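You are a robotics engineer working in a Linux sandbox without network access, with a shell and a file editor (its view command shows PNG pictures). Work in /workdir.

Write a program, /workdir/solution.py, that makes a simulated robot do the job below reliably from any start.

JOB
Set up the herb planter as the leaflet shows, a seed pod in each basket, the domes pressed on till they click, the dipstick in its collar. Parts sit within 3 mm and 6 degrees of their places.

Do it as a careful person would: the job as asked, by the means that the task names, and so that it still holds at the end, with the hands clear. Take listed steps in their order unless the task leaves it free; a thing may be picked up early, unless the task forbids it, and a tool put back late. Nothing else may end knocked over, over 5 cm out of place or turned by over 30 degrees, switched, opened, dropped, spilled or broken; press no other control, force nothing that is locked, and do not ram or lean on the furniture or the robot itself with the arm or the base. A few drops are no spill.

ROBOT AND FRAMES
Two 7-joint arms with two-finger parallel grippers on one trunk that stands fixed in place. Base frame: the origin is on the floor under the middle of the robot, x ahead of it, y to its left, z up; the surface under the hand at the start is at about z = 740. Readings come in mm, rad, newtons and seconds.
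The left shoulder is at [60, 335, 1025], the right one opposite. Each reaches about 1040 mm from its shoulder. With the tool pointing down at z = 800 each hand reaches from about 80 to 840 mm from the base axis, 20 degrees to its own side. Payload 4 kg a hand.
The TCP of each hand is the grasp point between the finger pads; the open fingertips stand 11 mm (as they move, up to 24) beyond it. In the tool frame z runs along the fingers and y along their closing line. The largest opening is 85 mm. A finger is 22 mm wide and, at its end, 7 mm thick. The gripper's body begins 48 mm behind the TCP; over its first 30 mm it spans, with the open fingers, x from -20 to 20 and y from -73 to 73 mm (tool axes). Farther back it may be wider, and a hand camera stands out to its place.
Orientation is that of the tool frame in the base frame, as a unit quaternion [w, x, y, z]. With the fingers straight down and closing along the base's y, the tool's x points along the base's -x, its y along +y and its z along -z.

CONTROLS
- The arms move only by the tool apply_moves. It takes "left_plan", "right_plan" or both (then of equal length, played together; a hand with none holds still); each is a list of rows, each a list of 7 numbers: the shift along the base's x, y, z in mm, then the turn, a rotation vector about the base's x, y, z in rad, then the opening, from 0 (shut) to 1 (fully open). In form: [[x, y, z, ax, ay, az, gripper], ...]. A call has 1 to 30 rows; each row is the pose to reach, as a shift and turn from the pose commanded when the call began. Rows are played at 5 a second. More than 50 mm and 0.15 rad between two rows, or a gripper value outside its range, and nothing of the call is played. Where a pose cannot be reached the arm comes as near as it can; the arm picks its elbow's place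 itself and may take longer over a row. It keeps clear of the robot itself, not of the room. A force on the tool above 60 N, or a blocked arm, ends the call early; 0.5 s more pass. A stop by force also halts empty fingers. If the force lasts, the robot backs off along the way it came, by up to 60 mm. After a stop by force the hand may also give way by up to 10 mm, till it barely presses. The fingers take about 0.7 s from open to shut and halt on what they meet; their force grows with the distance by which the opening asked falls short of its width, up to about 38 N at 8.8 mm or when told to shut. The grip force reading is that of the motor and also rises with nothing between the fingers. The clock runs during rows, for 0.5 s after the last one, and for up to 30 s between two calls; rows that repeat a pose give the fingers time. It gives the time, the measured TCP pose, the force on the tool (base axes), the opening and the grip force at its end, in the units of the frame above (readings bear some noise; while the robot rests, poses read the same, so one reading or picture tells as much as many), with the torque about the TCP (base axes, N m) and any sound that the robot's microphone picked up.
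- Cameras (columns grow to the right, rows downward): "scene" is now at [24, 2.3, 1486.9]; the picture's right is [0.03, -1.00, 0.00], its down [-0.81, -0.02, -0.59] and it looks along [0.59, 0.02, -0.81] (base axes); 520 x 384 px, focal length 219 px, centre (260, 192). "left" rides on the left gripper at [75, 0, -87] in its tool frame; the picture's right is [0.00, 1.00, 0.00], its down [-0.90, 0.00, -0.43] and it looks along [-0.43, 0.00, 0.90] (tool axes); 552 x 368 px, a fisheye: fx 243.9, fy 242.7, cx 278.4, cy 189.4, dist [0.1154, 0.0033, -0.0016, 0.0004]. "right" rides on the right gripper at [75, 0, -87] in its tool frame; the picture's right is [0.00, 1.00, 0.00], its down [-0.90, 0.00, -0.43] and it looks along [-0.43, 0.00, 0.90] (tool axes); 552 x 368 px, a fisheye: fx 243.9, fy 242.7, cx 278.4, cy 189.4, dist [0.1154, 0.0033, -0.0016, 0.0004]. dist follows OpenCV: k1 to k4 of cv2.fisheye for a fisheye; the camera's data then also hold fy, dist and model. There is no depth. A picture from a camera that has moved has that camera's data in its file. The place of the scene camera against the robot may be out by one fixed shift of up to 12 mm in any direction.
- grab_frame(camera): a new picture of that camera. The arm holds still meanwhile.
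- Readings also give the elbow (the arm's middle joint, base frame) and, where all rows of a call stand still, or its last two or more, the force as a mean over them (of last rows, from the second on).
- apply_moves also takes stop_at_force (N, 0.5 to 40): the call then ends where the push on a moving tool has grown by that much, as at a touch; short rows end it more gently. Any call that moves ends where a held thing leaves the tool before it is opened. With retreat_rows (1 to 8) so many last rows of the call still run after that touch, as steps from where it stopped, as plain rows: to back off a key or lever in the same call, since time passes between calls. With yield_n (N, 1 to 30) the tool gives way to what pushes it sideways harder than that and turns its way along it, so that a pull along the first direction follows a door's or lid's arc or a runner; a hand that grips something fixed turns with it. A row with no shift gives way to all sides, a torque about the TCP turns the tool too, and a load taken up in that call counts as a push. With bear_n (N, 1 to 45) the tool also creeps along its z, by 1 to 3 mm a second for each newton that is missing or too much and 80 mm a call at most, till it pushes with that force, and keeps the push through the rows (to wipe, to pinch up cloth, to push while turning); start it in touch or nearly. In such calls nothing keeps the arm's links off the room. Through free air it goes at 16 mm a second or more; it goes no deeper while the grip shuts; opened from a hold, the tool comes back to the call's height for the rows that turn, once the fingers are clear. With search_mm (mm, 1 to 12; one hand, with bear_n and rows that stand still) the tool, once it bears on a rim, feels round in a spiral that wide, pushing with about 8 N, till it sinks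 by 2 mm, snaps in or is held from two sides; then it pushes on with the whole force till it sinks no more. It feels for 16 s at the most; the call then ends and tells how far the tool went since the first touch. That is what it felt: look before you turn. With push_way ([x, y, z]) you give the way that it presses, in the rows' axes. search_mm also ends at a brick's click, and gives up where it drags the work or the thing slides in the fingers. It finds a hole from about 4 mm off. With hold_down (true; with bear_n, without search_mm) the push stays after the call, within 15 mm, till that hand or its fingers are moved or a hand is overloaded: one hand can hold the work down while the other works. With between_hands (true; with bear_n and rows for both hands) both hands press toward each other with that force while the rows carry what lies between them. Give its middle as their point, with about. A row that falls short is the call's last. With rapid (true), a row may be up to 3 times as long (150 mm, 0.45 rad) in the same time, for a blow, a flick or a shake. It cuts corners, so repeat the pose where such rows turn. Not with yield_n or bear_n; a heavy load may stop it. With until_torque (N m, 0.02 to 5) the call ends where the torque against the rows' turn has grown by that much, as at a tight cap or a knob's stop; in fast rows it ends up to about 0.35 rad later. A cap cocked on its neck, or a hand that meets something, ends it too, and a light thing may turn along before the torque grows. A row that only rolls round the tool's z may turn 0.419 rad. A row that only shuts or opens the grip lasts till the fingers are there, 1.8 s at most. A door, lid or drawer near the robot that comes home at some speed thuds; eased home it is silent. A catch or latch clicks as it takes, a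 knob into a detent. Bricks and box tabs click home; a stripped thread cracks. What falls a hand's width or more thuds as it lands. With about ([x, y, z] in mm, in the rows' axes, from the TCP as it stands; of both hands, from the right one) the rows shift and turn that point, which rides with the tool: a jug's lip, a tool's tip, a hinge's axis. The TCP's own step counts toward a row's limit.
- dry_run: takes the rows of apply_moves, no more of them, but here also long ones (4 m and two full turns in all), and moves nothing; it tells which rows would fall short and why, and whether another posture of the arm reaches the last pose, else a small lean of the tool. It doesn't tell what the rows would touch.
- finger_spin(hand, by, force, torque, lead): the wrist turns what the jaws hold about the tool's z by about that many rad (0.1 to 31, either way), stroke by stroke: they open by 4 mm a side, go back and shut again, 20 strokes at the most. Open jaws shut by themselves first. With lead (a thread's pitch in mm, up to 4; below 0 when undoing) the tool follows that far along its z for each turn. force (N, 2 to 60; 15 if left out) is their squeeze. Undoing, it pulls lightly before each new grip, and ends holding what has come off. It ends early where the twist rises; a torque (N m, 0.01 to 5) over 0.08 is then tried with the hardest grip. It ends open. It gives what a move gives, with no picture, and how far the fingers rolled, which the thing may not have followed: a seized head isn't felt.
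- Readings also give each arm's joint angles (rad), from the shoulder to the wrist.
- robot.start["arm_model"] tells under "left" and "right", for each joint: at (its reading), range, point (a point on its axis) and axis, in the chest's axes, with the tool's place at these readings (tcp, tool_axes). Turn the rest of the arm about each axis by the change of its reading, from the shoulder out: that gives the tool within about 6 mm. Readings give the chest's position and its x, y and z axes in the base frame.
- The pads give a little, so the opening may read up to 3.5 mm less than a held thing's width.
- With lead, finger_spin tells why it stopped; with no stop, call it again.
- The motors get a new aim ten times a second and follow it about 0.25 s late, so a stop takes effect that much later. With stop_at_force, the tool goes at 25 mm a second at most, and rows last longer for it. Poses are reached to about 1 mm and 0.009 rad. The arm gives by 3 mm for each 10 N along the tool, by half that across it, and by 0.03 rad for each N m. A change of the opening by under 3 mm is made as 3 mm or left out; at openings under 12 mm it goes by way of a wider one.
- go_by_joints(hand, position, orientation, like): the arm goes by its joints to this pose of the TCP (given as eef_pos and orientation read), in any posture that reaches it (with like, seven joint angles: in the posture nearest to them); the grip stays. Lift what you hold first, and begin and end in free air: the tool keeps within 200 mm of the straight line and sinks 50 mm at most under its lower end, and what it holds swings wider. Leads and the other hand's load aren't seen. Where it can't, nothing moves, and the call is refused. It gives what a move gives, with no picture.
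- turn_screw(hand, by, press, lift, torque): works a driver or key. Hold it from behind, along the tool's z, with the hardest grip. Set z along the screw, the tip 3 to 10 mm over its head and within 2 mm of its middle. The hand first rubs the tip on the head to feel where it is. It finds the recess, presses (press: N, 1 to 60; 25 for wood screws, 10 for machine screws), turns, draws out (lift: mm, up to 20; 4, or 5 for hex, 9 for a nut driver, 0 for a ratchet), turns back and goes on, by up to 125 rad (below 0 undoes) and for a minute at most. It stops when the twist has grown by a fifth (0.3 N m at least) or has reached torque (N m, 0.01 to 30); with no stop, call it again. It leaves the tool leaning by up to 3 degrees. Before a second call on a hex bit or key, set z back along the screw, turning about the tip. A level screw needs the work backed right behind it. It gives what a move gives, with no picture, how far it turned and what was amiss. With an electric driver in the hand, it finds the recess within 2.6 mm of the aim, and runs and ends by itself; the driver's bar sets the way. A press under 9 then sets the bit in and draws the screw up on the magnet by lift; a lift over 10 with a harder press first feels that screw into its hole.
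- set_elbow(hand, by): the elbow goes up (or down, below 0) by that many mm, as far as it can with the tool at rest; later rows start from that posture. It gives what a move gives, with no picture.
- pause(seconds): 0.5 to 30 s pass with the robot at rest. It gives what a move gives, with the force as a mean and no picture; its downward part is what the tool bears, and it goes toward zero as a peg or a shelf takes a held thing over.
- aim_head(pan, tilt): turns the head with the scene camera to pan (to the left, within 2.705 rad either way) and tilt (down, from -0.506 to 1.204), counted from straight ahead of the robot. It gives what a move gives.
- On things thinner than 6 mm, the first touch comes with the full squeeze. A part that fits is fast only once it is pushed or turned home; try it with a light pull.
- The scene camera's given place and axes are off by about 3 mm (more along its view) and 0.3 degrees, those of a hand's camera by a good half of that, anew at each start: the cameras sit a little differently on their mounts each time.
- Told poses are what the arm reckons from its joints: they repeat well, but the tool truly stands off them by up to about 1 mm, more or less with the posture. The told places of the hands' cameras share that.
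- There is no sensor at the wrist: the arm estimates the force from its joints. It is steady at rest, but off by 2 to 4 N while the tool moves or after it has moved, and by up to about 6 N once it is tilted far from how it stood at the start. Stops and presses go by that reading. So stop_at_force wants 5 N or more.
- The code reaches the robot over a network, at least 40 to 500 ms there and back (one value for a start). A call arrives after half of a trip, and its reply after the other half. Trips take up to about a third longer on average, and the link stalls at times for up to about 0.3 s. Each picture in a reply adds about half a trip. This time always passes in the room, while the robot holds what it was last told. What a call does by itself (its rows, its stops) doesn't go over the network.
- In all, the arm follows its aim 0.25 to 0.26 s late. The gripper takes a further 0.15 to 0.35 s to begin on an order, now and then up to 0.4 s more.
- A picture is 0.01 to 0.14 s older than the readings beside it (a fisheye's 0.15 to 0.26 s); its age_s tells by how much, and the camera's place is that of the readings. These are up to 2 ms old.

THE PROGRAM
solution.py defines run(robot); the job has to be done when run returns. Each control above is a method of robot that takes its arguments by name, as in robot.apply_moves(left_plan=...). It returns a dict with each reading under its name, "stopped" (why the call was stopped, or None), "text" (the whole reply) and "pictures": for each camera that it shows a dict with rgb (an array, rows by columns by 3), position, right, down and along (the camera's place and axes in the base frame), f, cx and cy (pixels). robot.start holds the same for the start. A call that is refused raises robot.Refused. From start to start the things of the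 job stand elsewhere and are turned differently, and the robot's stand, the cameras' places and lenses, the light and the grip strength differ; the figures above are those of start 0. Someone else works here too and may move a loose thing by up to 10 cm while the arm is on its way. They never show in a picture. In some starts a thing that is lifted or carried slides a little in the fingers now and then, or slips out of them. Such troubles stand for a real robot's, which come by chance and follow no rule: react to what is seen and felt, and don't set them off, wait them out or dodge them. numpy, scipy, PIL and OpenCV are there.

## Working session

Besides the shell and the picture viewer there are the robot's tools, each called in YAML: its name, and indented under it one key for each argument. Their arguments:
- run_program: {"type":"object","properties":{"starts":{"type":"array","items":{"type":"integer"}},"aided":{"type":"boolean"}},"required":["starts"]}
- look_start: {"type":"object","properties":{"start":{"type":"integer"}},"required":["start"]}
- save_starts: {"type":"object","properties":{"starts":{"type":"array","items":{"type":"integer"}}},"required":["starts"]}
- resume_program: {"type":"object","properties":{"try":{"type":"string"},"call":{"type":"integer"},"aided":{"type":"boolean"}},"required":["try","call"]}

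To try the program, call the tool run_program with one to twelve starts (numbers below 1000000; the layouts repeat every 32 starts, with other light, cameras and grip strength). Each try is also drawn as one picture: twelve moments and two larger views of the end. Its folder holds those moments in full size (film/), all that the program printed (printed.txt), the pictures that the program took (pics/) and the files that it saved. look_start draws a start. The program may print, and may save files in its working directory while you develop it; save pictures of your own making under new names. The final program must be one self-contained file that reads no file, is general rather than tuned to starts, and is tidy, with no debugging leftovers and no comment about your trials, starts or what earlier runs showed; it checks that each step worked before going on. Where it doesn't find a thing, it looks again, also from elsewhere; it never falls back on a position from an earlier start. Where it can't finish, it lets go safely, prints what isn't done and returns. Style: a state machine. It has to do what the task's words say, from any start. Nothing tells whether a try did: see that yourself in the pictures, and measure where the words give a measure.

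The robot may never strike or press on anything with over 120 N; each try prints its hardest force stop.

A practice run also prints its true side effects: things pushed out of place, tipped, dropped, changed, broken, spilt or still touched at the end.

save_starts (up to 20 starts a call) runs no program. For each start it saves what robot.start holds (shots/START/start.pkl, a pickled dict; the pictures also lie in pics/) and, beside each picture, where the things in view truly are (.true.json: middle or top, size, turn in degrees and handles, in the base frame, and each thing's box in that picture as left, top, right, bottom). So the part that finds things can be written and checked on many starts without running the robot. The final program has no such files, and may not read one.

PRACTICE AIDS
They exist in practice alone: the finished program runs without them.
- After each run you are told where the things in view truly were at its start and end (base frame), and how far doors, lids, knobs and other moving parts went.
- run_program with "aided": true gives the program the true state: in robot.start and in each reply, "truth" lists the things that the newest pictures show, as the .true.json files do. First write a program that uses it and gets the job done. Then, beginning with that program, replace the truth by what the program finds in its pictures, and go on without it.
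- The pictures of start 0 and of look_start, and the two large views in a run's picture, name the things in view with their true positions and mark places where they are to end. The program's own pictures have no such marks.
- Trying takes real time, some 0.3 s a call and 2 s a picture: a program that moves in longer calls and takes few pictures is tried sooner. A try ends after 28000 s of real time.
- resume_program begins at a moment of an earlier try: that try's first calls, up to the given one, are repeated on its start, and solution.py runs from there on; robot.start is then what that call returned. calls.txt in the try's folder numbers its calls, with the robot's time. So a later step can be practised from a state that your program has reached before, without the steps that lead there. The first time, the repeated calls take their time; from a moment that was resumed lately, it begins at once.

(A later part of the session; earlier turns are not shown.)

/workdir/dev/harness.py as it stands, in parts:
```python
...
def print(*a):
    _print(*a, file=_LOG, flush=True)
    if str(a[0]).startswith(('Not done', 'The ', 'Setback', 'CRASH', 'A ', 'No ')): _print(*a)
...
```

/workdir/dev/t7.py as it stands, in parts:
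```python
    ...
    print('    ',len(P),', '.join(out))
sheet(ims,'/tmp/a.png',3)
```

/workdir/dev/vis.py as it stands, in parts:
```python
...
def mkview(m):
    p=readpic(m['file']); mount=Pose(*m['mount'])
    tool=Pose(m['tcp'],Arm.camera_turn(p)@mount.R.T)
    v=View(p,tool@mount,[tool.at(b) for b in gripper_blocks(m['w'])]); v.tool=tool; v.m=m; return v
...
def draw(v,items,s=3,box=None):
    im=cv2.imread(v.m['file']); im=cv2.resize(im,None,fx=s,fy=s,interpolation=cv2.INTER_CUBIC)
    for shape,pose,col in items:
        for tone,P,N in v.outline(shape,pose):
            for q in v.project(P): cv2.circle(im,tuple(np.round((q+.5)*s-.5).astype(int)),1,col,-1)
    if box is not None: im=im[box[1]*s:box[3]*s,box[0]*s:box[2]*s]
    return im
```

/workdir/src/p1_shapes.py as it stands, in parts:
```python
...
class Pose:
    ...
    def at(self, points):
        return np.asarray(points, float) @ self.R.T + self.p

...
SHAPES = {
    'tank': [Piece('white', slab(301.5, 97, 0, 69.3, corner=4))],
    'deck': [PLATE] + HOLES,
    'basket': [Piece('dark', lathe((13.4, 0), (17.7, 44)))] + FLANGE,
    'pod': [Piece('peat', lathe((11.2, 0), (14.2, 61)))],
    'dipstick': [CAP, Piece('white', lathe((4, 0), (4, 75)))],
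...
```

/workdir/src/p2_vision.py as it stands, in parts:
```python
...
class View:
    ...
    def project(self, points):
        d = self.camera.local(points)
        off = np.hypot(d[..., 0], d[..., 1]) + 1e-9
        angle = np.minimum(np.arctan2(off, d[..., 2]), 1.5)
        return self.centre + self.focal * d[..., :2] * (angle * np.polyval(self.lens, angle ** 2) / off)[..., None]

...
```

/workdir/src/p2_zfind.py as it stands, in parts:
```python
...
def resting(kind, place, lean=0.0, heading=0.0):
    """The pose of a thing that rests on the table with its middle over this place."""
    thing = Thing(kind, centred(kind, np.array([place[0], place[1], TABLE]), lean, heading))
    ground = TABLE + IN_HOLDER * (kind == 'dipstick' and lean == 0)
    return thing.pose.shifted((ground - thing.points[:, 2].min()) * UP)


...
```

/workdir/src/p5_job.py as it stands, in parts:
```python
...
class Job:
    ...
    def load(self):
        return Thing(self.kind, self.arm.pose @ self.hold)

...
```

```bash
cd /workdir && cat src/p2_vision.py src/p2_zfind.py
```

```text
# ---------------------------------------------------------------- pictures

WOOD = np.array([155, 110, 63], np.float32)
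EDGE_STEP = {'dark': 6.5, 'green': 7.0, 'red': 10.0, 'white': 12.0, 'clear': 4.0, 'rim': 7.0, 'peat': 6.0}


def ramp(value, low, high):
    return np.clip((value - low) / (high - low), 0, 1).astype(np.float32)


def sample(image, pixels):
    """Reads an image at pixels of the shape (rows, columns, 2); beyond its border it reads 0."""
    pixels = pixels.astype(np.float32)
    return cv2.remap(image, pixels[..., 0], pixels[..., 1], cv2.INTER_LINEAR)


class View:
    """A picture of a hand camera, with its colours balanced on the table and the gripper masked."""

    def __init__(self, picture, camera, blocks):
        self.camera = camera
        self.focal = np.array([picture['f'], picture.get('fy', picture['f'])])
        self.centre = np.array([picture['cx'], picture['cy']])
        self.lens = [*picture['dist'][::-1], 1.0]
        rgb = cv2.GaussianBlur(picture['rgb'].astype(np.float32), (0, 0), 0.7)
        rows, columns = np.indices(rgb.shape[:2])
        self.free = (np.hypot(columns - self.centre[0], rows - self.centre[1]) < 1.17 * self.focal[0]).astype(np.float32)
        self.free[[0, 1, -2, -1]] = self.free[:, [0, 1, -2, -1]] = 0
        self.mask(blocks)
        r, g, b = rgb.transpose(2, 0, 1)
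        wood = (r > 1.12 * g) & (r < 1.9 * g) & (g > 1.2 * b) & (r > 80) & (self.free > 0)
        if wood.sum() > 3000:
            rgb = rgb * (WOOD / np.median(rgb[wood], axis=0))
        self.rgb = rgb
        r, g, b = rgb.transpose(2, 0, 1)
        paleness = b / (np.maximum(r, g) + 1)
        warmth = (r - g) / (r + g + 20)
        brown = ramp(np.log((r + 10) / (b + 10)), 0.05, 0.55)
        self.level = {'dark': -45 * np.log(g + 15), 'peat': 45 * np.maximum(np.log(140 / (g + 15)), 0) * brown,
                      'green': g - r, 'red': r - g, 'white': b.copy(), 'clear': rgb.min(axis=2) - rgb.max(axis=2), 'rim': rgb}
        dark = ramp(np.maximum(0.75 * r, g), 72, 50)
        self.share = {'dark': dark, 'peat': dark * brown,
                      'green': ramp((g - np.maximum(r, b)) / (g + 10), 0.08, 0.2),
                      'red': ramp(warmth, 0.3, 0.4),
                      'white': ramp(paleness, 0.62, 0.74) * ramp(g, 55, 80),
                      'clear': ramp(rgb.min(axis=2) / (rgb.max(axis=2) + 1), 0.3, 0.9),
                      'wood': ramp(warmth, 0.04, 0.08) * ramp(paleness, 0.70, 0.60) * ramp(r, 40, 60)}

    def project(self, points):
        d = self.camera.local(points)
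        off = np.hypot(d[..., 0], d[..., 1]) + 1e-9
        angle = np.minimum(np.arctan2(off, d[..., 2]), 1.5)
        return self.centre + self.focal * d[..., :2] * (angle * np.polyval(self.lens, angle ** 2) / off)[..., None]

    def flat(self, points):
        """A projection in which straight lines stay straight."""
        d = self.camera.local(points)
        return (d[:, :2] / np.maximum(d[:, 2:], 1.0)).astype(np.float32)

    def sees(self, points):
        return sample(self.free, self.project(points).reshape(1, -1, 2))[0] > 0.99

    def rim(self, points, spacing=3.0):
        """Points of a convex piece that lie along its outline, and the way the outline runs there."""
        corners = points[cv2.convexHull(self.flat(points), returnPoints=False)[:, 0]]
        sides = np.roll(corners, -1, axis=0) - corners
        pixels = self.project(corners)
        ends = np.r_[0, np.cumsum(np.linalg.norm(np.roll(pixels, -1, axis=0) - pixels, axis=1))]
        along = np.arange(spacing / 2, ends[-1], max(spacing, ends[-1] / 240))
        k = np.searchsorted(ends, along) - 1
        return corners[k] + sides[k] * ((along - ends[k]) / (ends[k + 1] - ends[k]))[:, None], sides[k]

    def region(self, bodies, margin=0):
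        """The pixels that these convex bodies cover."""
        image = np.zeros(self.free.shape, np.uint8)
        for points in bodies:
            rim = self.project(self.rim(points)[0])
            if len(rim) > 2:
                cv2.fillPoly(image, [np.round(rim * 8).astype(np.int32)], 1, shift=3)
        return cv2.dilate(image, np.ones((3, 3), np.uint8), iterations=margin) > 0

    def mask(self, bodies):
        self.free = self.free * ~self.region(bodies, margin=3)

    def without(self, things):
        """This view, with the pixels of these things left out."""
        view = copy.copy(self)
        view.mask([thing.pose.at(body) for thing in things for body in BODIES[thing.kind]])
        return view

    def outline(self, shape, pose):
        """For each piece: its tone, its visible outline's points and their outward normals in the picture."""
        solids = [(piece, cv2.convexHull(self.flat(pose.at(piece.points)))[:, 0]) for piece in shape if not piece.hole]
        for piece in shape:
            points = pose.at(piece.points)
            if piece.hole:
                low, high = np.split(points, 2)
                far_wall = np.sum((high - high.mean(axis=0)) * (high - self.camera.p), axis=1) > 0
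                points = np.where(far_wall[:, None], low, high)
            points, ways = self.rim(points)
            if not len(points):
                continue
            keep = self.sees(points)
            for other, hull in solids:
                if other is not piece and not piece.hole and (other.tone == piece.tone or piece.tone == 'white'):
                    side, off = np.roll(hull, -1, axis=0) - hull, self.flat(points)[:, None] - hull
                    keep &= (side[:, 0] * off[..., 1] - side[:, 1] * off[..., 0]).min(axis=1) < 0
            if keep.any():
                points, ways = points[keep], ways[keep]
                way = self.project(points + 0.01 * ways) - self.project(points)
                normals = way[:, ::-1] * [1, -1] / (np.linalg.norm(way, axis=1, keepdims=True) + 1e-12)
                yield piece.tone, points, -normals if piece.hole else normals

    def edges(self, tone, points, normals, reach):
        """Along each normal, the offsets and strengths of the three best steps out of this tone."""
        offsets = np.arange(-reach - 1.5, reach + 6.6, 0.5)
        pixels = self.project(points)[:, None] + offsets[:, None] * normals[:, None]
        level, free = sample(self.level[tone], pixels), sample(self.free, pixels) > 0.5
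        fall = (level[:, :-4] - level[:, 4:]) / 2
        if tone == 'rim':
            fall = np.linalg.norm(fall, axis=2)
        before, here, after = fall[:, :-12], fall[:, 1:-11], fall[:, 2:-10]
        peak = (here >= before) & (here > after) & free[:, 3:-13]
        strength = np.where(peak, np.tanh(np.maximum(here / EDGE_STEP[tone] - 0.2, 0)), 0)
        if tone == 'rim':  # glass shows many edges; its outline is the one with a calm ground beyond it
            beyond = np.max([fall[:, k:k + here.shape[1]] for k in range(6, 13)], axis=0)
            strength *= ramp(beyond / (here + 6), 0.8, 0.2)
        place = offsets[3:-13] + 0.25 * (after - before) / np.maximum(2 * here - before - after, 1e-3)
        best = np.argsort(-strength, axis=1)[:, :3]
        return np.take_along_axis(place, best, 1), np.take_along_axis(strength, best, 1)


# ---------------------------------------------------------------- fitting

@dataclass
class Fit:
    pose: Pose
    support: float = 0.0
    points: int = 0


def freedom(slide, rise=0.0, yaw=0.0, lean=0.0):
    """How far a pose may be off, as the columns of a matrix of shifts and turns."""
    sizes = np.r_[slide, slide, rise, np.radians([lean, lean, yaw])]
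    return np.diag(sizes)[:, sizes > 0]


def agree(slopes, places, strengths, start, tries, tolerance):
    """The step of the pose that brings most outline points onto edges, and each point's agreement."""
    size = slopes.shape[1]
    steps = np.random.default_rng(0).normal(size=(tries, size)) * 1.2
    steps[0] = 0
    widths = np.geomspace(np.clip(np.median(np.linalg.norm(slopes, axis=1)) / 2, 1, 5) if tries > 1 else 1.0, 0.7, 8)
    for width in widths:
        miss = places - (steps @ slopes.T)[..., None]
        likely = strengths * np.exp(-0.5 * (miss / width) ** 2)
        share = likely / (likely.sum(axis=2, keepdims=True) + 0.15) / (4 * width ** 2)
        normal = np.einsum('tn,ni,nj->tij', share.sum(axis=2), slopes, slopes, optimize=True) + np.eye(size)
        steps = np.linalg.solve(normal, ((share * places).sum(axis=2) @ slopes - start)[..., None])[..., 0]
    miss = places - (steps @ slopes.T)[..., None]
    agreement = (strengths * np.exp(-0.5 * (miss / tolerance) ** 2)).max(axis=2)
    best = np.argmax(agreement.sum(axis=1) - np.sum((steps + start) ** 2, axis=1))
    return steps[best], agreement[best]


def fit(shape, guess, views, basis, pivot=None, rounds=3):
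    """Moves a shape from the guess, within the freedom of the basis, till its outline lies on edges."""
    pivot = guess.p if pivot is None else pivot
    state, pose, agreement = np.zeros(basis.shape[1]), guess, np.zeros(0)
    for round_ in range(rounds):
        slopes, edges = [], []
        centre = pivot + basis[:3] @ state
        for view in views:
            for tone, points, normals in view.outline(shape, pose):
                moves = basis[:3].T + np.cross(basis[3:].T, (points - centre)[:, None])
                flow = (view.project(points[:, None] + 0.01 * moves) - view.project(points)[:, None]) * 100
                slopes.append(np.einsum('nki,ni->nk', flow, normals))
                reach = min(2.5 * np.linalg.norm(slopes[-1], axis=1).max() + 3, 40) if round_ == 0 else 5
                edges.append(view.edges(tone, points, normals, reach))
        if sum(map(len, slopes)) < 12:
            return Fit(guess)
        places, strengths = (np.vstack(column) for column in zip(*edges))
        step, agreement = agree(np.vstack(slopes), places, strengths, state, tries=40 if round_ == 0 else 1,
                                tolerance=1.2 if len(views) == 1 else 1.8)
        state = state + step
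        pose = guess.turned(basis[3:] @ state, pivot).shifted(basis[:3] @ state)
    return Fit(pose, float(agreement.mean()), len(agreement))


# ---------------------------------------------------------------- finding things

CELL = 3.0
GRID = np.stack(np.meshgrid(np.arange(*WORK_X, CELL), np.arange(*WORK_Y, CELL), indexing='ij'), axis=-1)
TONE = {'tank': 'white', 'deck': 'green', 'basket': 'dark', 'pod': 'dark', 'dipstick': 'red', 'dome': 'clear'}
MIDDLE = {'tank': 35.0, 'deck': 13.0, 'basket': 36.0, 'pod': 34.0, 'dipstick': 83.0, 'dome': 19.0, 'holder': 25.0}
FALLEN = {'basket': (76.6, 180), 'pod': (87.2,), 'dipstick': (84.8,), 'dome': (90, 135, 180)}
IN_HOLDER = 5.0
FOUND = 0.45  # the least score of a thing that counts as seen


@dataclass(eq=False)
class Thing:
    kind: str
    pose: Pose
    score: float = 1.0

    @property
    def middle(self):
        return self.pose.at([0, 0, MIDDLE[self.kind]])

    @property
    def points(self):
        return self.pose.at(np.vstack(BODIES[self.kind]))

    @property
    def upright(self):
        return self.pose.lean < 20

    @property
    def on_table(self):
        return self.points[:, 2].min() < TABLE + IN_HOLDER + 3

    @property
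    def standing(self):
        return self.upright and self.on_table


def centred(kind, middle, lean=0.0, heading=0.0):
    """The pose of a thing with its middle at this point; its top leans toward the heading."""
    R = turn('z', heading) @ turn('y', lean)
    return Pose(middle - R[:, 2] * MIDDLE[kind], R)


def resting(kind, place, lean=0.0, heading=0.0):
    """The pose of a thing that rests on the table with its middle over this place."""
    thing = Thing(kind, centred(kind, np.array([place[0], place[1], TABLE]), lean, heading))
    ground = TABLE + IN_HOLDER * (kind == 'dipstick' and lean == 0)
    return thing.pose.shifted((ground - thing.points[:, 2].min()) * UP)


def plan_view(view, tone, height):
    """The tone's share on a level plane, and where the view shows that plane."""
    points = np.dstack([GRID, np.full(GRID.shape[:2], height)])
    rays = points - view.camera.p
    steep = np.hypot(rays[..., 0], rays[..., 1]) < -1.5 * rays[..., 2]
    pixels = view.project(points)
    return sample(view.share[tone], pixels), sample(view.free, pixels) * steep.astype(np.float32)


def disc(radius):
    size = 2 * int(radius / CELL) + 1
    return cv2.getStructuringElement(cv2.MORPH_ELLIPSE, (size, size))


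def mean_within(kernel, share, shown):
    """The mean share under the kernel, and how much of the kernel is shown."""
    kernel = kernel.astype(np.float32)
    weight = cv2.filter2D(shown, -1, kernel, borderType=cv2.BORDER_CONSTANT)
    return cv2.filter2D(share * shown, -1, kernel, borderType=cv2.BORDER_CONSTANT) / (weight + 1e-3), weight / kernel.sum()


def find_box(kind, views, rises=(0.0,), askew=False):
    """Finds the tank or the deck, with its foot at one of these heights over the table."""
    found = []
    for rise in rises:
        top = TABLE + rise + SHAPES[kind][0].points[:, 2].max()
        shares, shown = np.array([plan_view(view, TONE[kind], top) for view in views]).transpose(1, 0, 2, 3)
        share = np.where(shown > 0.9, shares, 1).min(axis=0).astype(np.float32)
        shown = (shown.max(axis=0) > 0.9).astype(np.float32)
        offsets = (np.indices((121, 121)).transpose(1, 2, 0) - 60) * CELL
        peaks = []
        for yaw in range(0, 180, 6):
            out = (np.abs(offsets @ turn('z', yaw)[:2, :2]) - [150, 48]).max(axis=2)
            kernel = (out < 0) / np.sum(out < 0) - (abs(out - 14) < 10) / np.sum(abs(out - 14) < 10)
            match = cv2.filter2D((share - 0.5) * shown, -1, kernel, borderType=cv2.BORDER_CONSTANT)
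            peaks.append((match.max(), yaw, *GRID.reshape(-1, 2)[match.argmax()]))
        _, yaw, x, y = max(peaks)
        guess = Pose([x, y, TABLE + rise], turn('z', yaw))
        found.append(fit(SHAPES[kind], guess, views, freedom(8, 0, 4), rounds=4))
        if askew:
            rough = fit(SHAPES[kind], guess, views, freedom(10, 12, 5, 10))
            found.append(fit(SHAPES[kind], rough.pose, views, freedom(4, 5, 2, 4)))
    best = max(found, key=lambda result: result.support + 0.05 * (result.pose.lean == 0))
    return Thing(kind, best.pose, best.support) if best.support > 0.4 else None


def spots(views, tone, height):
    """Places at which one of the views shows a patch of this tone."""
    places = []
    for view in views:
        share, shown = plan_view(view, tone, height)
        if tone == 'clear':
            shown = shown * (1 - cv2.dilate(plan_view(view, 'dark', height)[0], disc(4)))
        inner, amount = mean_within(disc({'dark': 13, 'peat': 11, 'red': 8, 'clear': 18}[tone]), share, shown)
        if tone == 'clear':
            ring = disc(42) - np.pad(disc(30), 4)
            inner = 3.6 * (inner - mean_within(ring, share, shown)[0])
        match = cv2.GaussianBlur(inner * (amount > 0.6), (0, 0), 2)
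        places += list(GRID[(match > 0.4) & (match == cv2.dilate(match, disc(20)))])
    return places


def likeness(kind, pose, views):
    """How well the colours within a thing's outline suit it, from 0 to 1."""
    marks = []
    for view in views:
        inside = view.region([pose.at(piece.points) for piece in SHAPES[kind] if piece.tone != 'white'])
        near = cv2.dilate(inside.astype(np.uint8), np.ones((9, 9), np.uint8)).astype(bool) & ~inside & (view.free > 0)
        inside &= view.free > 0
        if inside.sum() < 40 or near.sum() < 20:
            continue
        share = view.share[TONE[kind]]
        if kind == 'dome':
            ground = (view.share['wood'] + view.share['green'])[near].mean()
            mark = ramp(np.median(share[inside]) - np.median(share[near]), 0.03, 0.15) * ramp(ground, 0.2, 0.6)
        else:
            mark = ramp(share[inside].mean(), 0.2, 0.6)
        marks.append((mark, inside.sum()))
    return float(np.average([mark for mark, _ in marks], weights=[size for _, size in marks])) if marks else 0.0


def try_pose(guess, views, slide, turning=15.0, caught=False):
    """Fits a part near the guess and scores it. Unless it is caught on something, it keeps its height and lean."""
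    kind = guess.kind
    shape = [CAP] if kind == 'dipstick' and guess.standing else SHAPES[kind]
    basis = freedom(slide, slide, 0, turning) if caught else freedom(slide, 0, turning * (kind == 'deck' or not guess.upright))
    found = fit(shape, guess.pose, views, basis, pivot=guess.middle)
    score = found.support * min(1.0, found.points / 30)
    return Thing(kind, found.pose, score * likeness(kind, found.pose, views) if score > 0.35 else 0.0)


def identify(kinds, place, views, fallen=False):
    """The part and resting pose that explain the pictures best at this place of the table."""
    point = np.array([[place[0], place[1], TABLE + 25]])
    views = sorted((view for view in views if view.sees(point)[0]), key=lambda view: gap(view.camera.p, place))[:4]
    guesses = [Thing(kind, resting(kind, place)) for kind in kinds]
    if fallen:
        guesses += [Thing(kind, resting(kind, place, lean, heading)) for kind in kinds for lean in FALLEN[kind]
                    for heading in (range(0, 360, 30) if lean < 180 else [0])]
    things = [try_pose(guess, views, 10) for guess in guesses]
    return max(things, key=lambda thing: thing.score + 0.03 * thing.upright)


def find_parts(views, wanted, kinds, fallen=False):
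    """The parts of these kinds on the table, at the places for which wanted is true."""
    things = []
    for tone, rivals, standing, lying in (('dark', ('basket', 'pod'), 32, 16), ('red', ('dipstick',), 88, 11),
                                          ('clear', ('dome',), 19, 22)):
        tried = []
        for place in spots(views, tone, TABLE + (lying if fallen else standing)) if set(rivals) & set(kinds) else ():
            explained = any(gap(place, thing.middle) < 28 and thing.score > 0.7 for thing in things)
            if wanted(place) and not explained and all(gap(place, other) > 12 for other in tried):
                tried.append(place)
                things.append(identify(rivals, place, views, fallen))
    parts = []
    for thing in sorted(things, key=lambda thing: -thing.score):
        if thing.score > 0.4 and wanted(thing.middle) and all(gap(thing.middle, other.middle) > 24 for other in parts):
            parts.append(thing)
    return [thing for thing in parts if thing.kind in kinds]


def find_caught(kind, place, views):
    """Fits a part that hangs or leans on something near this place, at any height and in any direction."""
    steps = np.arange(-28, 29, 4.0)
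    points = np.stack(np.meshgrid(place[0] + steps, place[1] + steps, TABLE + np.arange(10, 140, 4.0)), axis=-1)
    shares = []
    for view in views:
        pixels = view.project(points.reshape(len(steps), -1, 3))
        shares.append(0.4 + sample(view.free, pixels) * (sample(view.share[SHAPES[kind][0].tone], pixels) - 0.4))
    filled = gaussian_filter(np.min(shares, axis=0).reshape(points.shape[:3]), 2.5, mode='constant')
    middle = points.reshape(-1, 3)[filled.argmax()]
    guesses = [Thing(kind, centred(kind, middle, lean, heading)) for lean in range(0, 181, 30)
               for heading in (range(0, 360, 30) if lean % 180 else [0])]
    best = max((try_pose(guess, views, 5, 12, caught=True) for guess in guesses), key=lambda thing: thing.score)
    return try_pose(best, views, 2, 5, caught=True)


def footprint_gap(pose, points):
    """How far points lie outside the footprint of the tank or deck at this pose; below 0 inside."""
    out = np.abs((np.asarray(points)[..., :2] - pose.p[:2]) @ turn('z', pose.yaw)[:2, :2]) - [150, 48]
    return np.linalg.norm(np.maximum(out, 0), axis=-1) + np.minimum(out.max(axis=-1), 0)


class Clutter:
    """Where the table is taken by large things that have no part in the job."""

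    def __init__(self, views, boxes):
        shares, shown = np.array([plan_view(view, 'wood', TABLE) for view in views]).transpose(1, 0, 2, 3)
        taken = (shares * shown).max(axis=0) < 0.5
        for box in boxes:
            taken &= footprint_gap(box.pose, GRID) > 35
        taken = cv2.morphologyEx(taken.astype(np.uint8), cv2.MORPH_OPEN, disc(30))
        self.distance = (cv2.distanceTransform(1 - taken, cv2.DIST_L2, 5) - cv2.distanceTransform(taken, cv2.DIST_L2, 5)) * CELL

    def gap(self, points):
        cells = np.round((np.asarray(points)[..., :2] - GRID[0, 0]) / CELL).astype(int)
        cells = np.clip(cells, 0, np.array(self.distance.shape) - 1)
        return self.distance[cells[..., 0], cells[..., 1]]
```

```bash
cd /workdir && cat dev/harness.py dev/drops.py dev/vis.py dev/data.py mk.sh
```

```text
# ---- dev harness
import builtins, pickle, traceback, time as _time
_LOG = open('log.txt', 'w')
_print = builtins.print
def print(*a):
    _print(*a, file=_LOG, flush=True)
    if str(a[0]).startswith(('Not done', 'The ', 'Setback', 'CRASH', 'A ', 'No ')): _print(*a)
np.set_printoptions(suppress=True, precision=1, linewidth=200)
_KIND = {'planter tank': 'tank', 'planter deck': 'deck', 'net basket': 'basket', 'peat seed pod': 'pod', 'water dipstick': 'dipstick', 'seedling dome': 'dome'}
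_META = []
class Spy:
    def __init__(s, robot): s._r = robot; s.start = robot.start; s.Refused = robot.Refused; s.n = 0; s.truth = None; s.clock = 0; s.job = None; s.state = ''
    def __getattr__(s, name):
        def f(**kw):
            r = getattr(s._r, name)(**kw); s.n += 1
            s.clock = r.get('clock', s.clock)
            if r.get('truth') is not None: s.truth = r['truth']
            if name == 'grab_frame':
                a = s.job.arms[kw['camera']]
                _META.append(dict(n=s.n, tag=s.state, hand=a.hand, pos=list(r['pictures'][a.hand]['position']), tcp=a.pose.p, w=a.width, mount=(a.mount.p, a.mount.R), all=r.get('truth'),
                                  kind=s.job.errand and s.job.kind, hold=s.job.hold and (s.job.hold.p, s.job.hold.R), holding=a.holding, planter=(s.job.scene.planter.p, s.job.scene.planter.R)))
                pickle.dump(_META, open('meta.pkl', 'wb'))
            odd = [str(r.get('heard') or ''), (r['stopped'] or '')[:70]] + [k + str(v)[:120] for k, v in r.items() if 'out of reach' in k or 'fall short' in k]
            if any(odd): print('   !', s.n, name, *odd)
            return r
        return f
def _truth(job, kind, place):
    ts = [t for t in (job.robot.truth or []) if _KIND.get(t['name']) == kind]
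    return min(ts, key=lambda t: np.linalg.norm(np.array(t['centre']) - place)) if ts else None
def _wrap(name):
    f = getattr(Job, name)
    def g(self):
        r = self.robot; r.state = name; e = self.errand
        info = f'{e.thing.kind} at {e.thing.middle} lean {e.thing.pose.lean:.0f} {e.grasp.hand} head {wrap(heading_of(e.grasp.tool)):.0f}/{wrap(heading_of(e.release)):.0f} slant {e.grasp.slant} slot {e.slot} cost {e.cost:.1f}' if name == 'approach' else ''
        print(f'[{r.n} t{r.clock:.0f}] {name}', info)
        return f(self)
    g.__name__ = name
    setattr(Job, name, g)
for _n in 'prepare choose approach look_again take carry insert release press search back_off finish put_down find_planter give_up'.split():
    if hasattr(Job, _n): _wrap(_n)
def _trace(cls, name, show):
    f = getattr(cls, name)
    def g(self, *a, **k):
        out = f(self, *a, **k); print('    ', name, *show(self, out, *a)); return out
    setattr(cls, name, g)
_lower = Arm.lower
def lower(s, h):
    p0 = s.pose.p; o = _lower(s, h); print('     lower short %.1f' % o, 'drift', (s.pose.p - p0)[:2], 'z %.1f' % s.pose.p[2], 'F', s.reading[s.hand + '_ft_force']); return o
Arm.lower = lower
_trace(Arm, 'trim', lambda s, o, g: ('left', s.pose.p - g.p, np.degrees(rotation_between(g.R, s.pose.R))))
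_trace(Arm, 'grip', lambda s, o, w: (w, '->', s.width))
_trace(Arm, 'press', lambda s, o, f: (f, s.pose.p, s.reading[s.hand + '_ft_force']))
_trace(Arm, 'calibrate', lambda s, o, p: (s.mount.p,))
_trace(Arm, 'reaches', lambda s, o, r: (o,))
def _show(t): return '%s%s' % (t.kind[:3], t.middle.round().astype(int)) + ('' if t.upright else 'L%d/%d' % (t.pose.lean, bearing(t.pose.axis))) + '@%.2f' % t.score
def _tr(kind, place):
    t = _truth(_JOB[0], kind, place); return t and (t['centre'], t['foot_top_z'][0], t['tilt'], t['yaw'])
_track = Scene.track
def track(t, v, sl):
    o = _track(t, v, sl); print('     track', t.kind, t.middle, o if o is None else round(o, 1)); return o
Scene.track = staticmethod(track)
_trace(Scene, 'note_parts', lambda s, o, *a: [' '.join(map(_show, o))])
_trace(Scene, 'see_planter', lambda s, o, *a: (o and (o.p, round(o.yaw, 2)), _tr('tank', s.tank.middle)))
_trace(Scene, 'see_basket', lambda s, o, v, p, sl: (s.seat('dome', sl).p, _tr('basket', s.seat('dome', sl).p)))
_trace(Scene, 'see_seated', lambda s, o, k, sl, v: (k, sl, o, _tr(k, s.seat(k, sl).p + 30 * UP)))
_trace(Scene, 'suspects', lambda s, o, k, v: (k, 'from', v.camera.p.round(), [p[:2].round() for p in o]))
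_trace(Scene, 'recover', lambda s, o, k, p, v: (k, p, len(v), o, o and s.loose and _show(s.loose[-1]), _tr(k, np.r_[p[:2], 770])))
def _load(s, o, v):
    P = v.tool @ s.hold
    return ('grip pt', s.hold.at([0, 0, s.handling.grip]), 'foot', P.p, 'lean %.1f' % P.lean, 'yaw %.2f' % P.yaw if s.kind == 'deck' else '', _tr(s.kind, P.p))
_trace(Job, 'see_load', _load)
_JOB = []
def run(robot):
    spy = Spy(robot); job = Job(spy); spy.job = job; _JOB.append(job)
    if 'dev_hook' in globals(): dev_hook(job)
    try: job.run()
    except Exception: print('CRASH', traceback.format_exc()[-900:])


def dev_hook(job):
    """Practice only: lets some parts fall on purpose, to exercise the recovery."""
    rng = np.random.default_rng(int(abs(job.robot.start['left_eef_pos'][0] * 10 + job.robot.start['right_eef_pos'][1] * 1000)))
    todo = {'deck': int(rng.random() < DROP_DECK), 'basket': 2, 'pod': 1, 'dipstick': 1, 'dome': 2}
    carry = job.carry; done = set()
    def dropping():
        arm = job.arm; key = job.kind, len(job.scene.missing(job.kind))
        if not todo[job.kind] or key in done: return carry()
        todo[job.kind] -= 1; done.add(key)
        level = job.rise(); goal = raised(job.errand.release, job.bulk(), level + 6)
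        poses = arm.path(arm.aim, goal, 35); poses += poses[-1:] * 4
        frac = rng.uniform(*DROP_AT); k = min(int(frac * (len(poses) - 4)), len(poses) - 4)
        plan = arm.plan(poses[:k + 3]); rows = list(plan.values())[0]
        for row in rows[k:]: row[6] = min(1, (job.handling.width + 25) / 85)
        arm.holding = False; arm.aim = poses[k + 2]; arm.opening = rows[-1][6] * 85
        arm.call('apply_moves', **plan); arm.call('pause', seconds=1)
        print('     DROP', job.kind, 'frac %.2f' % frac, 'at', poses[k].p)
        raise Dropped('on purpose ' + job.kind)
    job.carry = dropping
DROP_DECK, DROP_AT = 0.4, (0.0, 0.9)
import glob,time,sys
for f in sorted(glob.glob('/workdir/src/p[1-4]_*.py')): exec(open(f).read())
from data import *; from sheet import sheet
np.set_printoptions(suppress=True,precision=1,linewidth=200)
def mkview(m):
    p=readpic(m['file']); mount=Pose(*m['mount'])
    tool=Pose(m['tcp'],Arm.camera_turn(p)@mount.R.T)
    v=View(p,tool@mount,[tool.at(b) for b in gripper_blocks(m['w'])]); v.tool=tool; v.m=m; return v
KIND={'planter tank':'tank','planter deck':'deck','net basket':'basket','peat seed pod':'pod','water dipstick':'dipstick','seedling dome':'dome','dipstick holder':'holder'}
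def truths(m,kind):
    return [(Pose([*t['centre'][:2],t['foot_top_z'][0]],turn('z',t['yaw'])),t) for t in (m['all'] or []) if KIND.get(t['name'])==kind]
def draw(v,items,s=3,box=None):
    im=cv2.imread(v.m['file']); im=cv2.resize(im,None,fx=s,fy=s,interpolation=cv2.INTER_CUBIC)
    for shape,pose,col in items:
        for tone,P,N in v.outline(shape,pose):
            for q in v.project(P): cv2.circle(im,tuple(np.round((q+.5)*s-.5).astype(int)),1,col,-1)
    if box is not None: im=im[box[1]*s:box[3]*s,box[0]*s:box[2]*s]
    return im
import pickle,json,glob,numpy as np,cv2,os
def readpic(f):
    j=json.load(open(f[:-4]+'.json')); j['rgb']=cv2.imread(f)[...,::-1].copy(); j['file']=f; return j
def load(run):
    M=pickle.load(open(run+'/meta.pkl','rb'))
    fs=sorted(f for f in glob.glob(run+'/pics/*.png') if 'scene' not in f)
    js=[json.load(open(f[:-4]+'.json')) for f in fs]
    k=0; out=[]
    for m in M:
        while k<len(fs) and np.abs(np.array(js[k]['position'])-m['pos']).max()>.2: k+=1
        if k==len(fs): break
        m['file']=fs[k]; k+=1; out.append(m)
    return out
RUNS=sorted(glob.glob('/workdir/runs/008_*'))
#!/bin/bash
# usage: mk.sh [extra dev files]   (no argument: the clean program)
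cd /workdir; cat src/p[1-5]_*.py "$@" > solution.py; python -c "import ast;ast.parse(open('solution.py').read())"; wc -l solution.py
```

```bash
cd /workdir && ls runs/011_start32; wc -l runs/011_start*/log.txt; tail -90 runs/011_start32/log.txt | cut -c1-220
```

```text
calls.txt
film
film.png
log.txt
meta.pkl
pics
printed.txt
solution.py
   355 runs/011_start32/log.txt
   791 runs/011_start34/log.txt
   882 runs/011_start35/log.txt
   403 runs/011_start37/log.txt
   284 runs/011_start40/log.txt
   740 runs/011_start41/log.txt
  3455 total
     note_parts pod[515 214 774]@0.83
     track basket [412.7 119.1 761.5] None
[369 t445] look_again 
[369 t445] search 
     reaches True
     suspects basket from [ 383.  119. 1050.] [array([412., 122.]), array([424.,  35.]), array([439.,   5.]), array([431.,  24.])]
     reaches True
     reaches True
     reaches True
     recover basket [411.6 121.7 761.5] 3 True bas[412 121 761]L76/-92@0.69 ([412.0, 129.0, 760.0], 722.0, 78, 169.0)
[385 t458] choose 
     reaches True
[387 t464] approach basket at [412.1 121.5 761.5] lean 77 left head -96/14 slant 70 slot -50.0 cost 60.4
     note_parts 
     track basket [413.2 119.2 761.5] 2.8
[390 t468] take 
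     track basket [412.6 119.3 761.5] 0.8
     trim left [ 0.8  0.2 -0.1] [-0.2 -0.2 -0.2]
     lower short 0.3 drift [-0.9  0. ] z 777.2 F [-2.1, -0.4, -1.0]
     track basket [412.6 119.3 761.5] None
Setback: the basket is not between the fingers
[397 t475] back_off 
[398 t477] choose 
     reaches True
[400 t481] approach basket at [412.6 119.3 761.5] lean 77 right head 88/3 slant -90 slot None cost 28.9
     note_parts pod[515 214 774]@0.83
     track basket [412.6 119.3 761.5] None
[403 t486] look_again 
[403 t486] search 
     reaches True
     suspects basket from [ 383.  120. 1050.] [array([411., 122.]), array([424.,  35.]), array([439.,   2.]), array([431.,  24.])]
     reaches True
     reaches True
     reaches True
     recover basket [411.3 121.6 761.5] 3 True bas[412 122 761]L76/-92@0.68 ([412.0, 129.0, 760.0], 722.0, 78, 169.0)
[419 t500] choose 
     reaches True
[422 t508] approach basket at [412.  121.6 761.5] lean 77 left head -96/14 slant 70 slot -50.0 cost 60.1
     note_parts 
     track basket [412.9 119.  761.5] 2.9
[425 t513] take 
     track basket [412.5 119.1 761.5] 0.7
     trim left [0.  0.2 0. ] [ 0.1 -0.2  0. ]
     lower short -0.3 drift [-0.4 -0.3] z 776.6 F [-0.4, -1.9, -1.5]
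     track basket [412.5 119.1 761.5] None
Setback: the basket is not between the fingers
[432 t521] back_off 
[433 t523] choose 
     reaches True
[435 t526] approach basket at [412.5 119.1 761.5] lean 77 right head 88/3 slant -90 slot None cost 29.4
     note_parts pod[516 214 774]@0.83
     track basket [412.5 119.1 761.5] None
[438 t532] look_again 
[438 t532] search 
     reaches True
     suspects basket from [ 382.  119. 1049.] [array([409., 122.]), array([424.,  35.]), array([439.,   2.]), array([431.,  24.])]
     reaches True
     reaches True
     reaches True
     recover basket [409.3 121.6 761.5] 3 True bas[412 121 761]L76/-92@0.66 ([412.0, 129.0, 760.0], 722.0, 78, 169.0)
[454 t546] choose 
     reaches True
[456 t551] approach basket at [412.1 121.5 761.5] lean 77 left head -96/14 slant 70 slot -50.0 cost 60.4
     note_parts 
     track basket [412.8 119.4 761.5] 2.4
[459 t556] take 
     track basket [412.7 118.9 761.5] 0.6
     trim left [-0.3  0.1  0.4] [ 0.3 -0.1  0.4]
     lower short -0.4 drift [0.3 0. ] z 776.5 F [-0.1, -1.4, -1.9]
     track basket [412.7 118.9 761.5] None
Setback: the basket is not between the fingers
[466 t564] back_off 
[467 t566] choose 
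     reaches True
[469 t570] approach basket at [412.7 118.9 761.5] lean 77 right head 87/3 slant -90 slot None cost 29.4
     note_parts pod[515 214 774]@0.83
     track basket [412.7 118.9 761.5] None
[472 t575] look_again 
[472 t575] search 
     reaches True
     suspects basket from [ 384.  119. 1050.] [array([411., 121.]), array([424.,  35.]), array([439.,   2.]), array([431.,  24.])]
     reaches True
     reaches True
     reaches True
     recover basket [411.5 121.5 761.5] 3 True bas[412 122 761]L76/-92@0.68 ([412.0, 129.0, 760.0], 722.0, 78, 169.0)
[488 t587] choose 
     reaches True
[490 t592] give_up 
[490 t592] finish 
Not done: 1 x basket not seated, 4 x pod not seated, 1 x dipstick not seated, 4 x dome not seated
```

```bash
cd /workdir && grep -n "DROP\|Setback\|recover" runs/011_start32/log.txt | head -30 | cut -c1-200; cd dev; cat sheet.py; cat > v1.py <<'E'
from vis import *
M=load('/workdir/runs/011_start32')
for m in M: 
    if 370<m['n']<403: print(m['n'],m['tag'],m['file'][-16:])
ms=[m for m in M if 376<m['n']<403]
ims=[]
for m in ms[:8]:
    v=mkview(m)
    P=resting('basket',(412.6,119.3),76.6,-92)
    c=v.project(P.at([0,0,30])).astype(int)
    box=(max(c[0]-80,0),max(c[1]-70,0),max(c[0]-80,0)+160,max(c[1]-70,0)+140)
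    im=draw(v,[(SHAPES['basket'],P,(0,255,0))],2,box)
    im=cv2.resize(im,(320,280)); cv2.putText(im,str(m['n'])+m['tag'],(3,14),0,.5,(0,255,255),1); ims.append(im)
while len(ims)%4: ims.append(ims[0]*0)
cv2.imwrite('/tmp/a.png',np.vstack([np.hstack(ims[i:i+4]) for i in range(0,len(ims),4)]))
E
python v1.py
```

```text
39:     DROP basket frac 0.01 at [553.6 113.2 917.1]
40:Setback: on purpose basket
47:     recover basket [556.7  92.6 776. ] 3 True bas[556  92 776]@0.77 ([555.0, 93.0, 767.0], 740.0, 0, 2.0)
82:     DROP basket frac 0.49 at [419.5 172.8 918.7]
83:Setback: on purpose basket
90:     recover basket [413.  120.  761.5] 3 True bas[413 120 761]L76/-92@0.59 ([412.0, 129.0, 760.0], 722.0, 78, 169.0)
147:Setback: the basket is not between the fingers
159:Setback: the basket is not between the fingers
171:Setback: the basket is not between the fingers
185:     recover basket [411.7 121.7 761.5] 3 True bas[412 121 761]L76/-92@0.66 ([412.0, 129.0, 760.0], 722.0, 78, 169.0)
200:     recover basket [412.9 120.2 761.5] 3 True bas[413 120 761]L76/-92@0.61 ([412.0, 129.0, 760.0], 722.0, 78, 169.0)
211:Setback: the basket is not between the fingers
225:     recover basket [411.5 121.7 761.5] 3 True bas[412 122 761]L76/-92@0.68 ([412.0, 129.0, 760.0], 722.0, 78, 169.0)
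236:Setback: the basket is not between the fingers
250:     recover basket [411.5 121.7 761.5] 3 True bas[412 122 761]L76/-92@0.66 ([412.0, 129.0, 760.0], 722.0, 78, 169.0)
261:Setback: the basket is not between the fingers
275:     recover basket [411.6 121.7 761.5] 3 True bas[412 121 761]L76/-92@0.69 ([412.0, 129.0, 760.0], 722.0, 78, 169.0)
286:Setback: the basket is not between the fingers
300:     recover basket [411.3 121.6 761.5] 3 True bas[412 122 761]L76/-92@0.68 ([412.0, 129.0, 760.0], 722.0, 78, 169.0)
311:Setback: the basket is not between the fingers
325:     recover basket [409.3 121.6 761.5] 3 True bas[412 121 761]L76/-92@0.66 ([412.0, 129.0, 760.0], 722.0, 78, 169.0)
336:Setback: the basket is not between the fingers
350:     recover basket [411.5 121.5 761.5] 3 True bas[412 122 761]L76/-92@0.68 ([412.0, 129.0, 760.0], 722.0, 78, 169.0)
from data import *
import sys
def sheet(items,out,cols=3,crop=None,s=1):
    ims=[]
    for m in items:
        im=cv2.imread(m['file']) if isinstance(m,dict) else m
        if crop: im=im[crop[1]:crop[3],crop[0]:crop[2]]
        if s!=1: im=cv2.resize(im,None,fx=s,fy=s,interpolation=cv2.INTER_CUBIC)
        im=im.copy()
        if isinstance(m,dict): cv2.putText(im,m['tag']+' '+m['file'].split('start')[1].replace('/pics/',':')[:-4],(4,14),0,.45,(0,255,255))
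        ims.append(im)
    while len(ims)%cols: ims.append(ims[0]*0)
    cv2.imwrite(out,np.vstack([np.hstack(ims[i:i+cols]) for i in range(0,len(ims),cols)]))
373 search cs/416_right.png
377 search cs/420_right.png
381 search cs/424_right.png
385 search cs/428_right.png
390 approach ics/434_left.png
393 take ics/437_left.png
397 take ics/441_left.png
```

View /tmp/a.png

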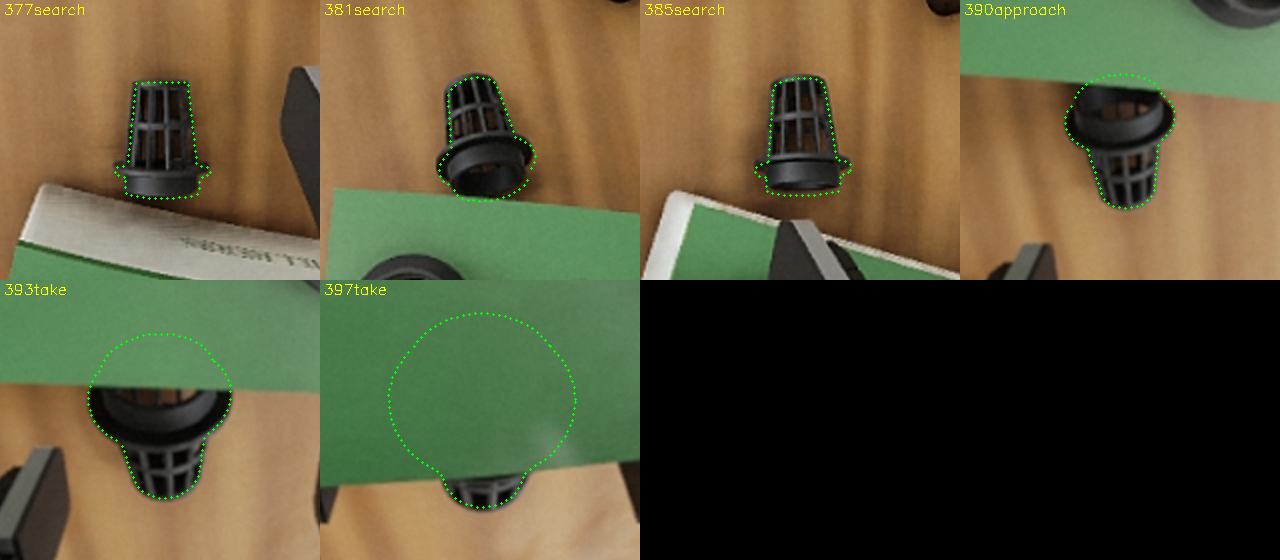

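```bash
cd /workdir && tail -150 runs/011_start35/log.txt | grep -v "reaches\|trim\|suspects" | cut -c1-190 | head -90
```

```text
     recover dome [547.3 259.5 758. ] 3 True dom[547 259 758]L180/0@0.68 ([547.0, 260.0, 759.0], 740.0, 180, 59.0)
[1074 t1172] choose 
[1075 t1172] approach dome at [547.  259.3 758. ] lean 180 left head -30/-125 slant 150 slot None cost 73.0
     note_parts 
     track dome [547.  259.3 758. ] None
[1078 t1177] look_again 
[1078 t1177] search 
     recover dome [547.5 259.6 758. ] 3 True dom[547 259 758]L179/0@0.68 ([547.0, 260.0, 759.0], 740.0, 180, 59.0)
[1094 t1191] choose 
[1095 t1191] approach dome at [547.2 259.3 758. ] lean 180 left head -29/-125 slant 150 slot None cost 73.1
     note_parts 
     track dome [547.2 259.3 758. ] None
[1098 t1196] look_again 
[1098 t1196] search 
     recover dome [547.4 259.7 758. ] 3 True dom[547 259 758]L180/0@0.68 ([547.0, 260.0, 759.0], 740.0, 180, 59.0)
[1114 t1210] choose 
[1115 t1210] approach dome at [547.1 259.3 758. ] lean 180 left head -30/-125 slant 150 slot None cost 73.0
     note_parts 
     track dome [547.1 259.3 758. ] None
[1118 t1215] look_again 
[1118 t1215] search 
     recover dome [547.5 259.5 758. ] 3 True dom[547 259 758]L180/1@0.68 ([547.0, 260.0, 759.0], 740.0, 180, 59.0)
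[1134 t1228] choose 
[1135 t1228] approach dome at [547.2 259.3 758. ] lean 180 left head -29/-125 slant 150 slot None cost 73.1
     note_parts 
     track dome [547.2 259.3 758. ] None
[1138 t1234] look_again 
[1138 t1234] search 
     recover dome [547.4 259.3 758. ] 3 True dom[547 259 758]L180/0@0.67 ([547.0, 260.0, 759.0], 740.0, 180, 59.0)
[1154 t1246] choose 
[1155 t1246] approach dome at [547.  259.3 758. ] lean 180 left head -31/-125 slant 150 slot None cost 72.9
     note_parts 
     track dome [547.  259.3 758. ] None
[1158 t1252] look_again 
[1158 t1252] search 
     recover dome [547.3 259.4 758. ] 3 True dom[547 259 758]L180/0@0.69 ([547.0, 260.0, 759.0], 740.0, 180, 59.0)
[1174 t1264] choose 
[1175 t1264] approach dome at [547.  259.3 758. ] lean 180 left head -30/-125 slant 150 slot None cost 72.9
     note_parts 
     track dome [547.  259.3 758. ] None
[1178 t1269] look_again 
[1178 t1269] search 
     recover dome [547.2 259.3 758. ] 3 True dom[547 259 758]L179/2@0.68 ([547.0, 260.0, 759.0], 740.0, 180, 59.0)
[1194 t1283] choose 
[1195 t1283] approach dome at [547.1 259.4 758. ] lean 180 left head -27/-125 slant 150 slot None cost 73.3
     note_parts 
     track dome [547.1 259.4 758. ] None
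[1198 t1289] look_again 
[1198 t1289] search 
     recover dome [547.1 259.3 758. ] 3 True dom[547 259 758]L180/0@0.69 ([547.0, 260.0, 759.0], 740.0, 180, 59.0)
[1214 t1300] choose 
[1215 t1300] approach dome at [547.1 259.1 758. ] lean 180 left head -30/-125 slant 150 slot None cost 73.0
     note_parts 
     track dome [547.1 259.1 758. ] None
[1218 t1306] look_again 
[1218 t1306] search 
     recover dome [547.3 259.4 758. ] 3 True dom[547 259 758]L179/0@0.68 ([547.0, 260.0, 759.0], 740.0, 180, 59.0)
[1234 t1318] choose 
[1235 t1318] approach dome at [547.  259.2 758. ] lean 180 left head -30/-125 slant 150 slot None cost 73.0
     note_parts 
     track dome [547.  259.2 758. ] None
[1238 t1323] look_again 
[1238 t1323] search 
     recover dome [547.1 259.3 758. ] 3 True dom[547 259 758]L180/1@0.69 ([547.0, 260.0, 759.0], 740.0, 180, 59.0)
[1254 t1335] choose 
[1255 t1335] approach dome at [547.1 259.3 758. ] lean 180 left head -29/-125 slant 150 slot None cost 73.1
     note_parts 
     track dome [547.1 259.3 758. ] None
[1258 t1340] look_again 
[1258 t1340] search 
     recover dome [547.4 259.3 758. ] 3 True dom[547 259 758]L180/0@0.68 ([547.0, 260.0, 759.0], 740.0, 180, 59.0)
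[1274 t1354] choose 
[1275 t1354] approach dome at [547.1 259.4 758. ] lean 180 left head -29/-125 slant 150 slot None cost 73.1
     note_parts 
     track dome [547.1 259.4 758. ] None
[1278 t1359] look_again 
[1278 t1359] search 
     recover dome [547.1 259.5 758. ] 3 True dom[547 259 758]L180/-2@0.69 ([547.0, 260.0, 759.0], 740.0, 180, 59.0)
[1294 t1372] choose 
[1295 t1372] give_up 
[1295 t1372] finish 
Not done: 1 x dome not seated
```

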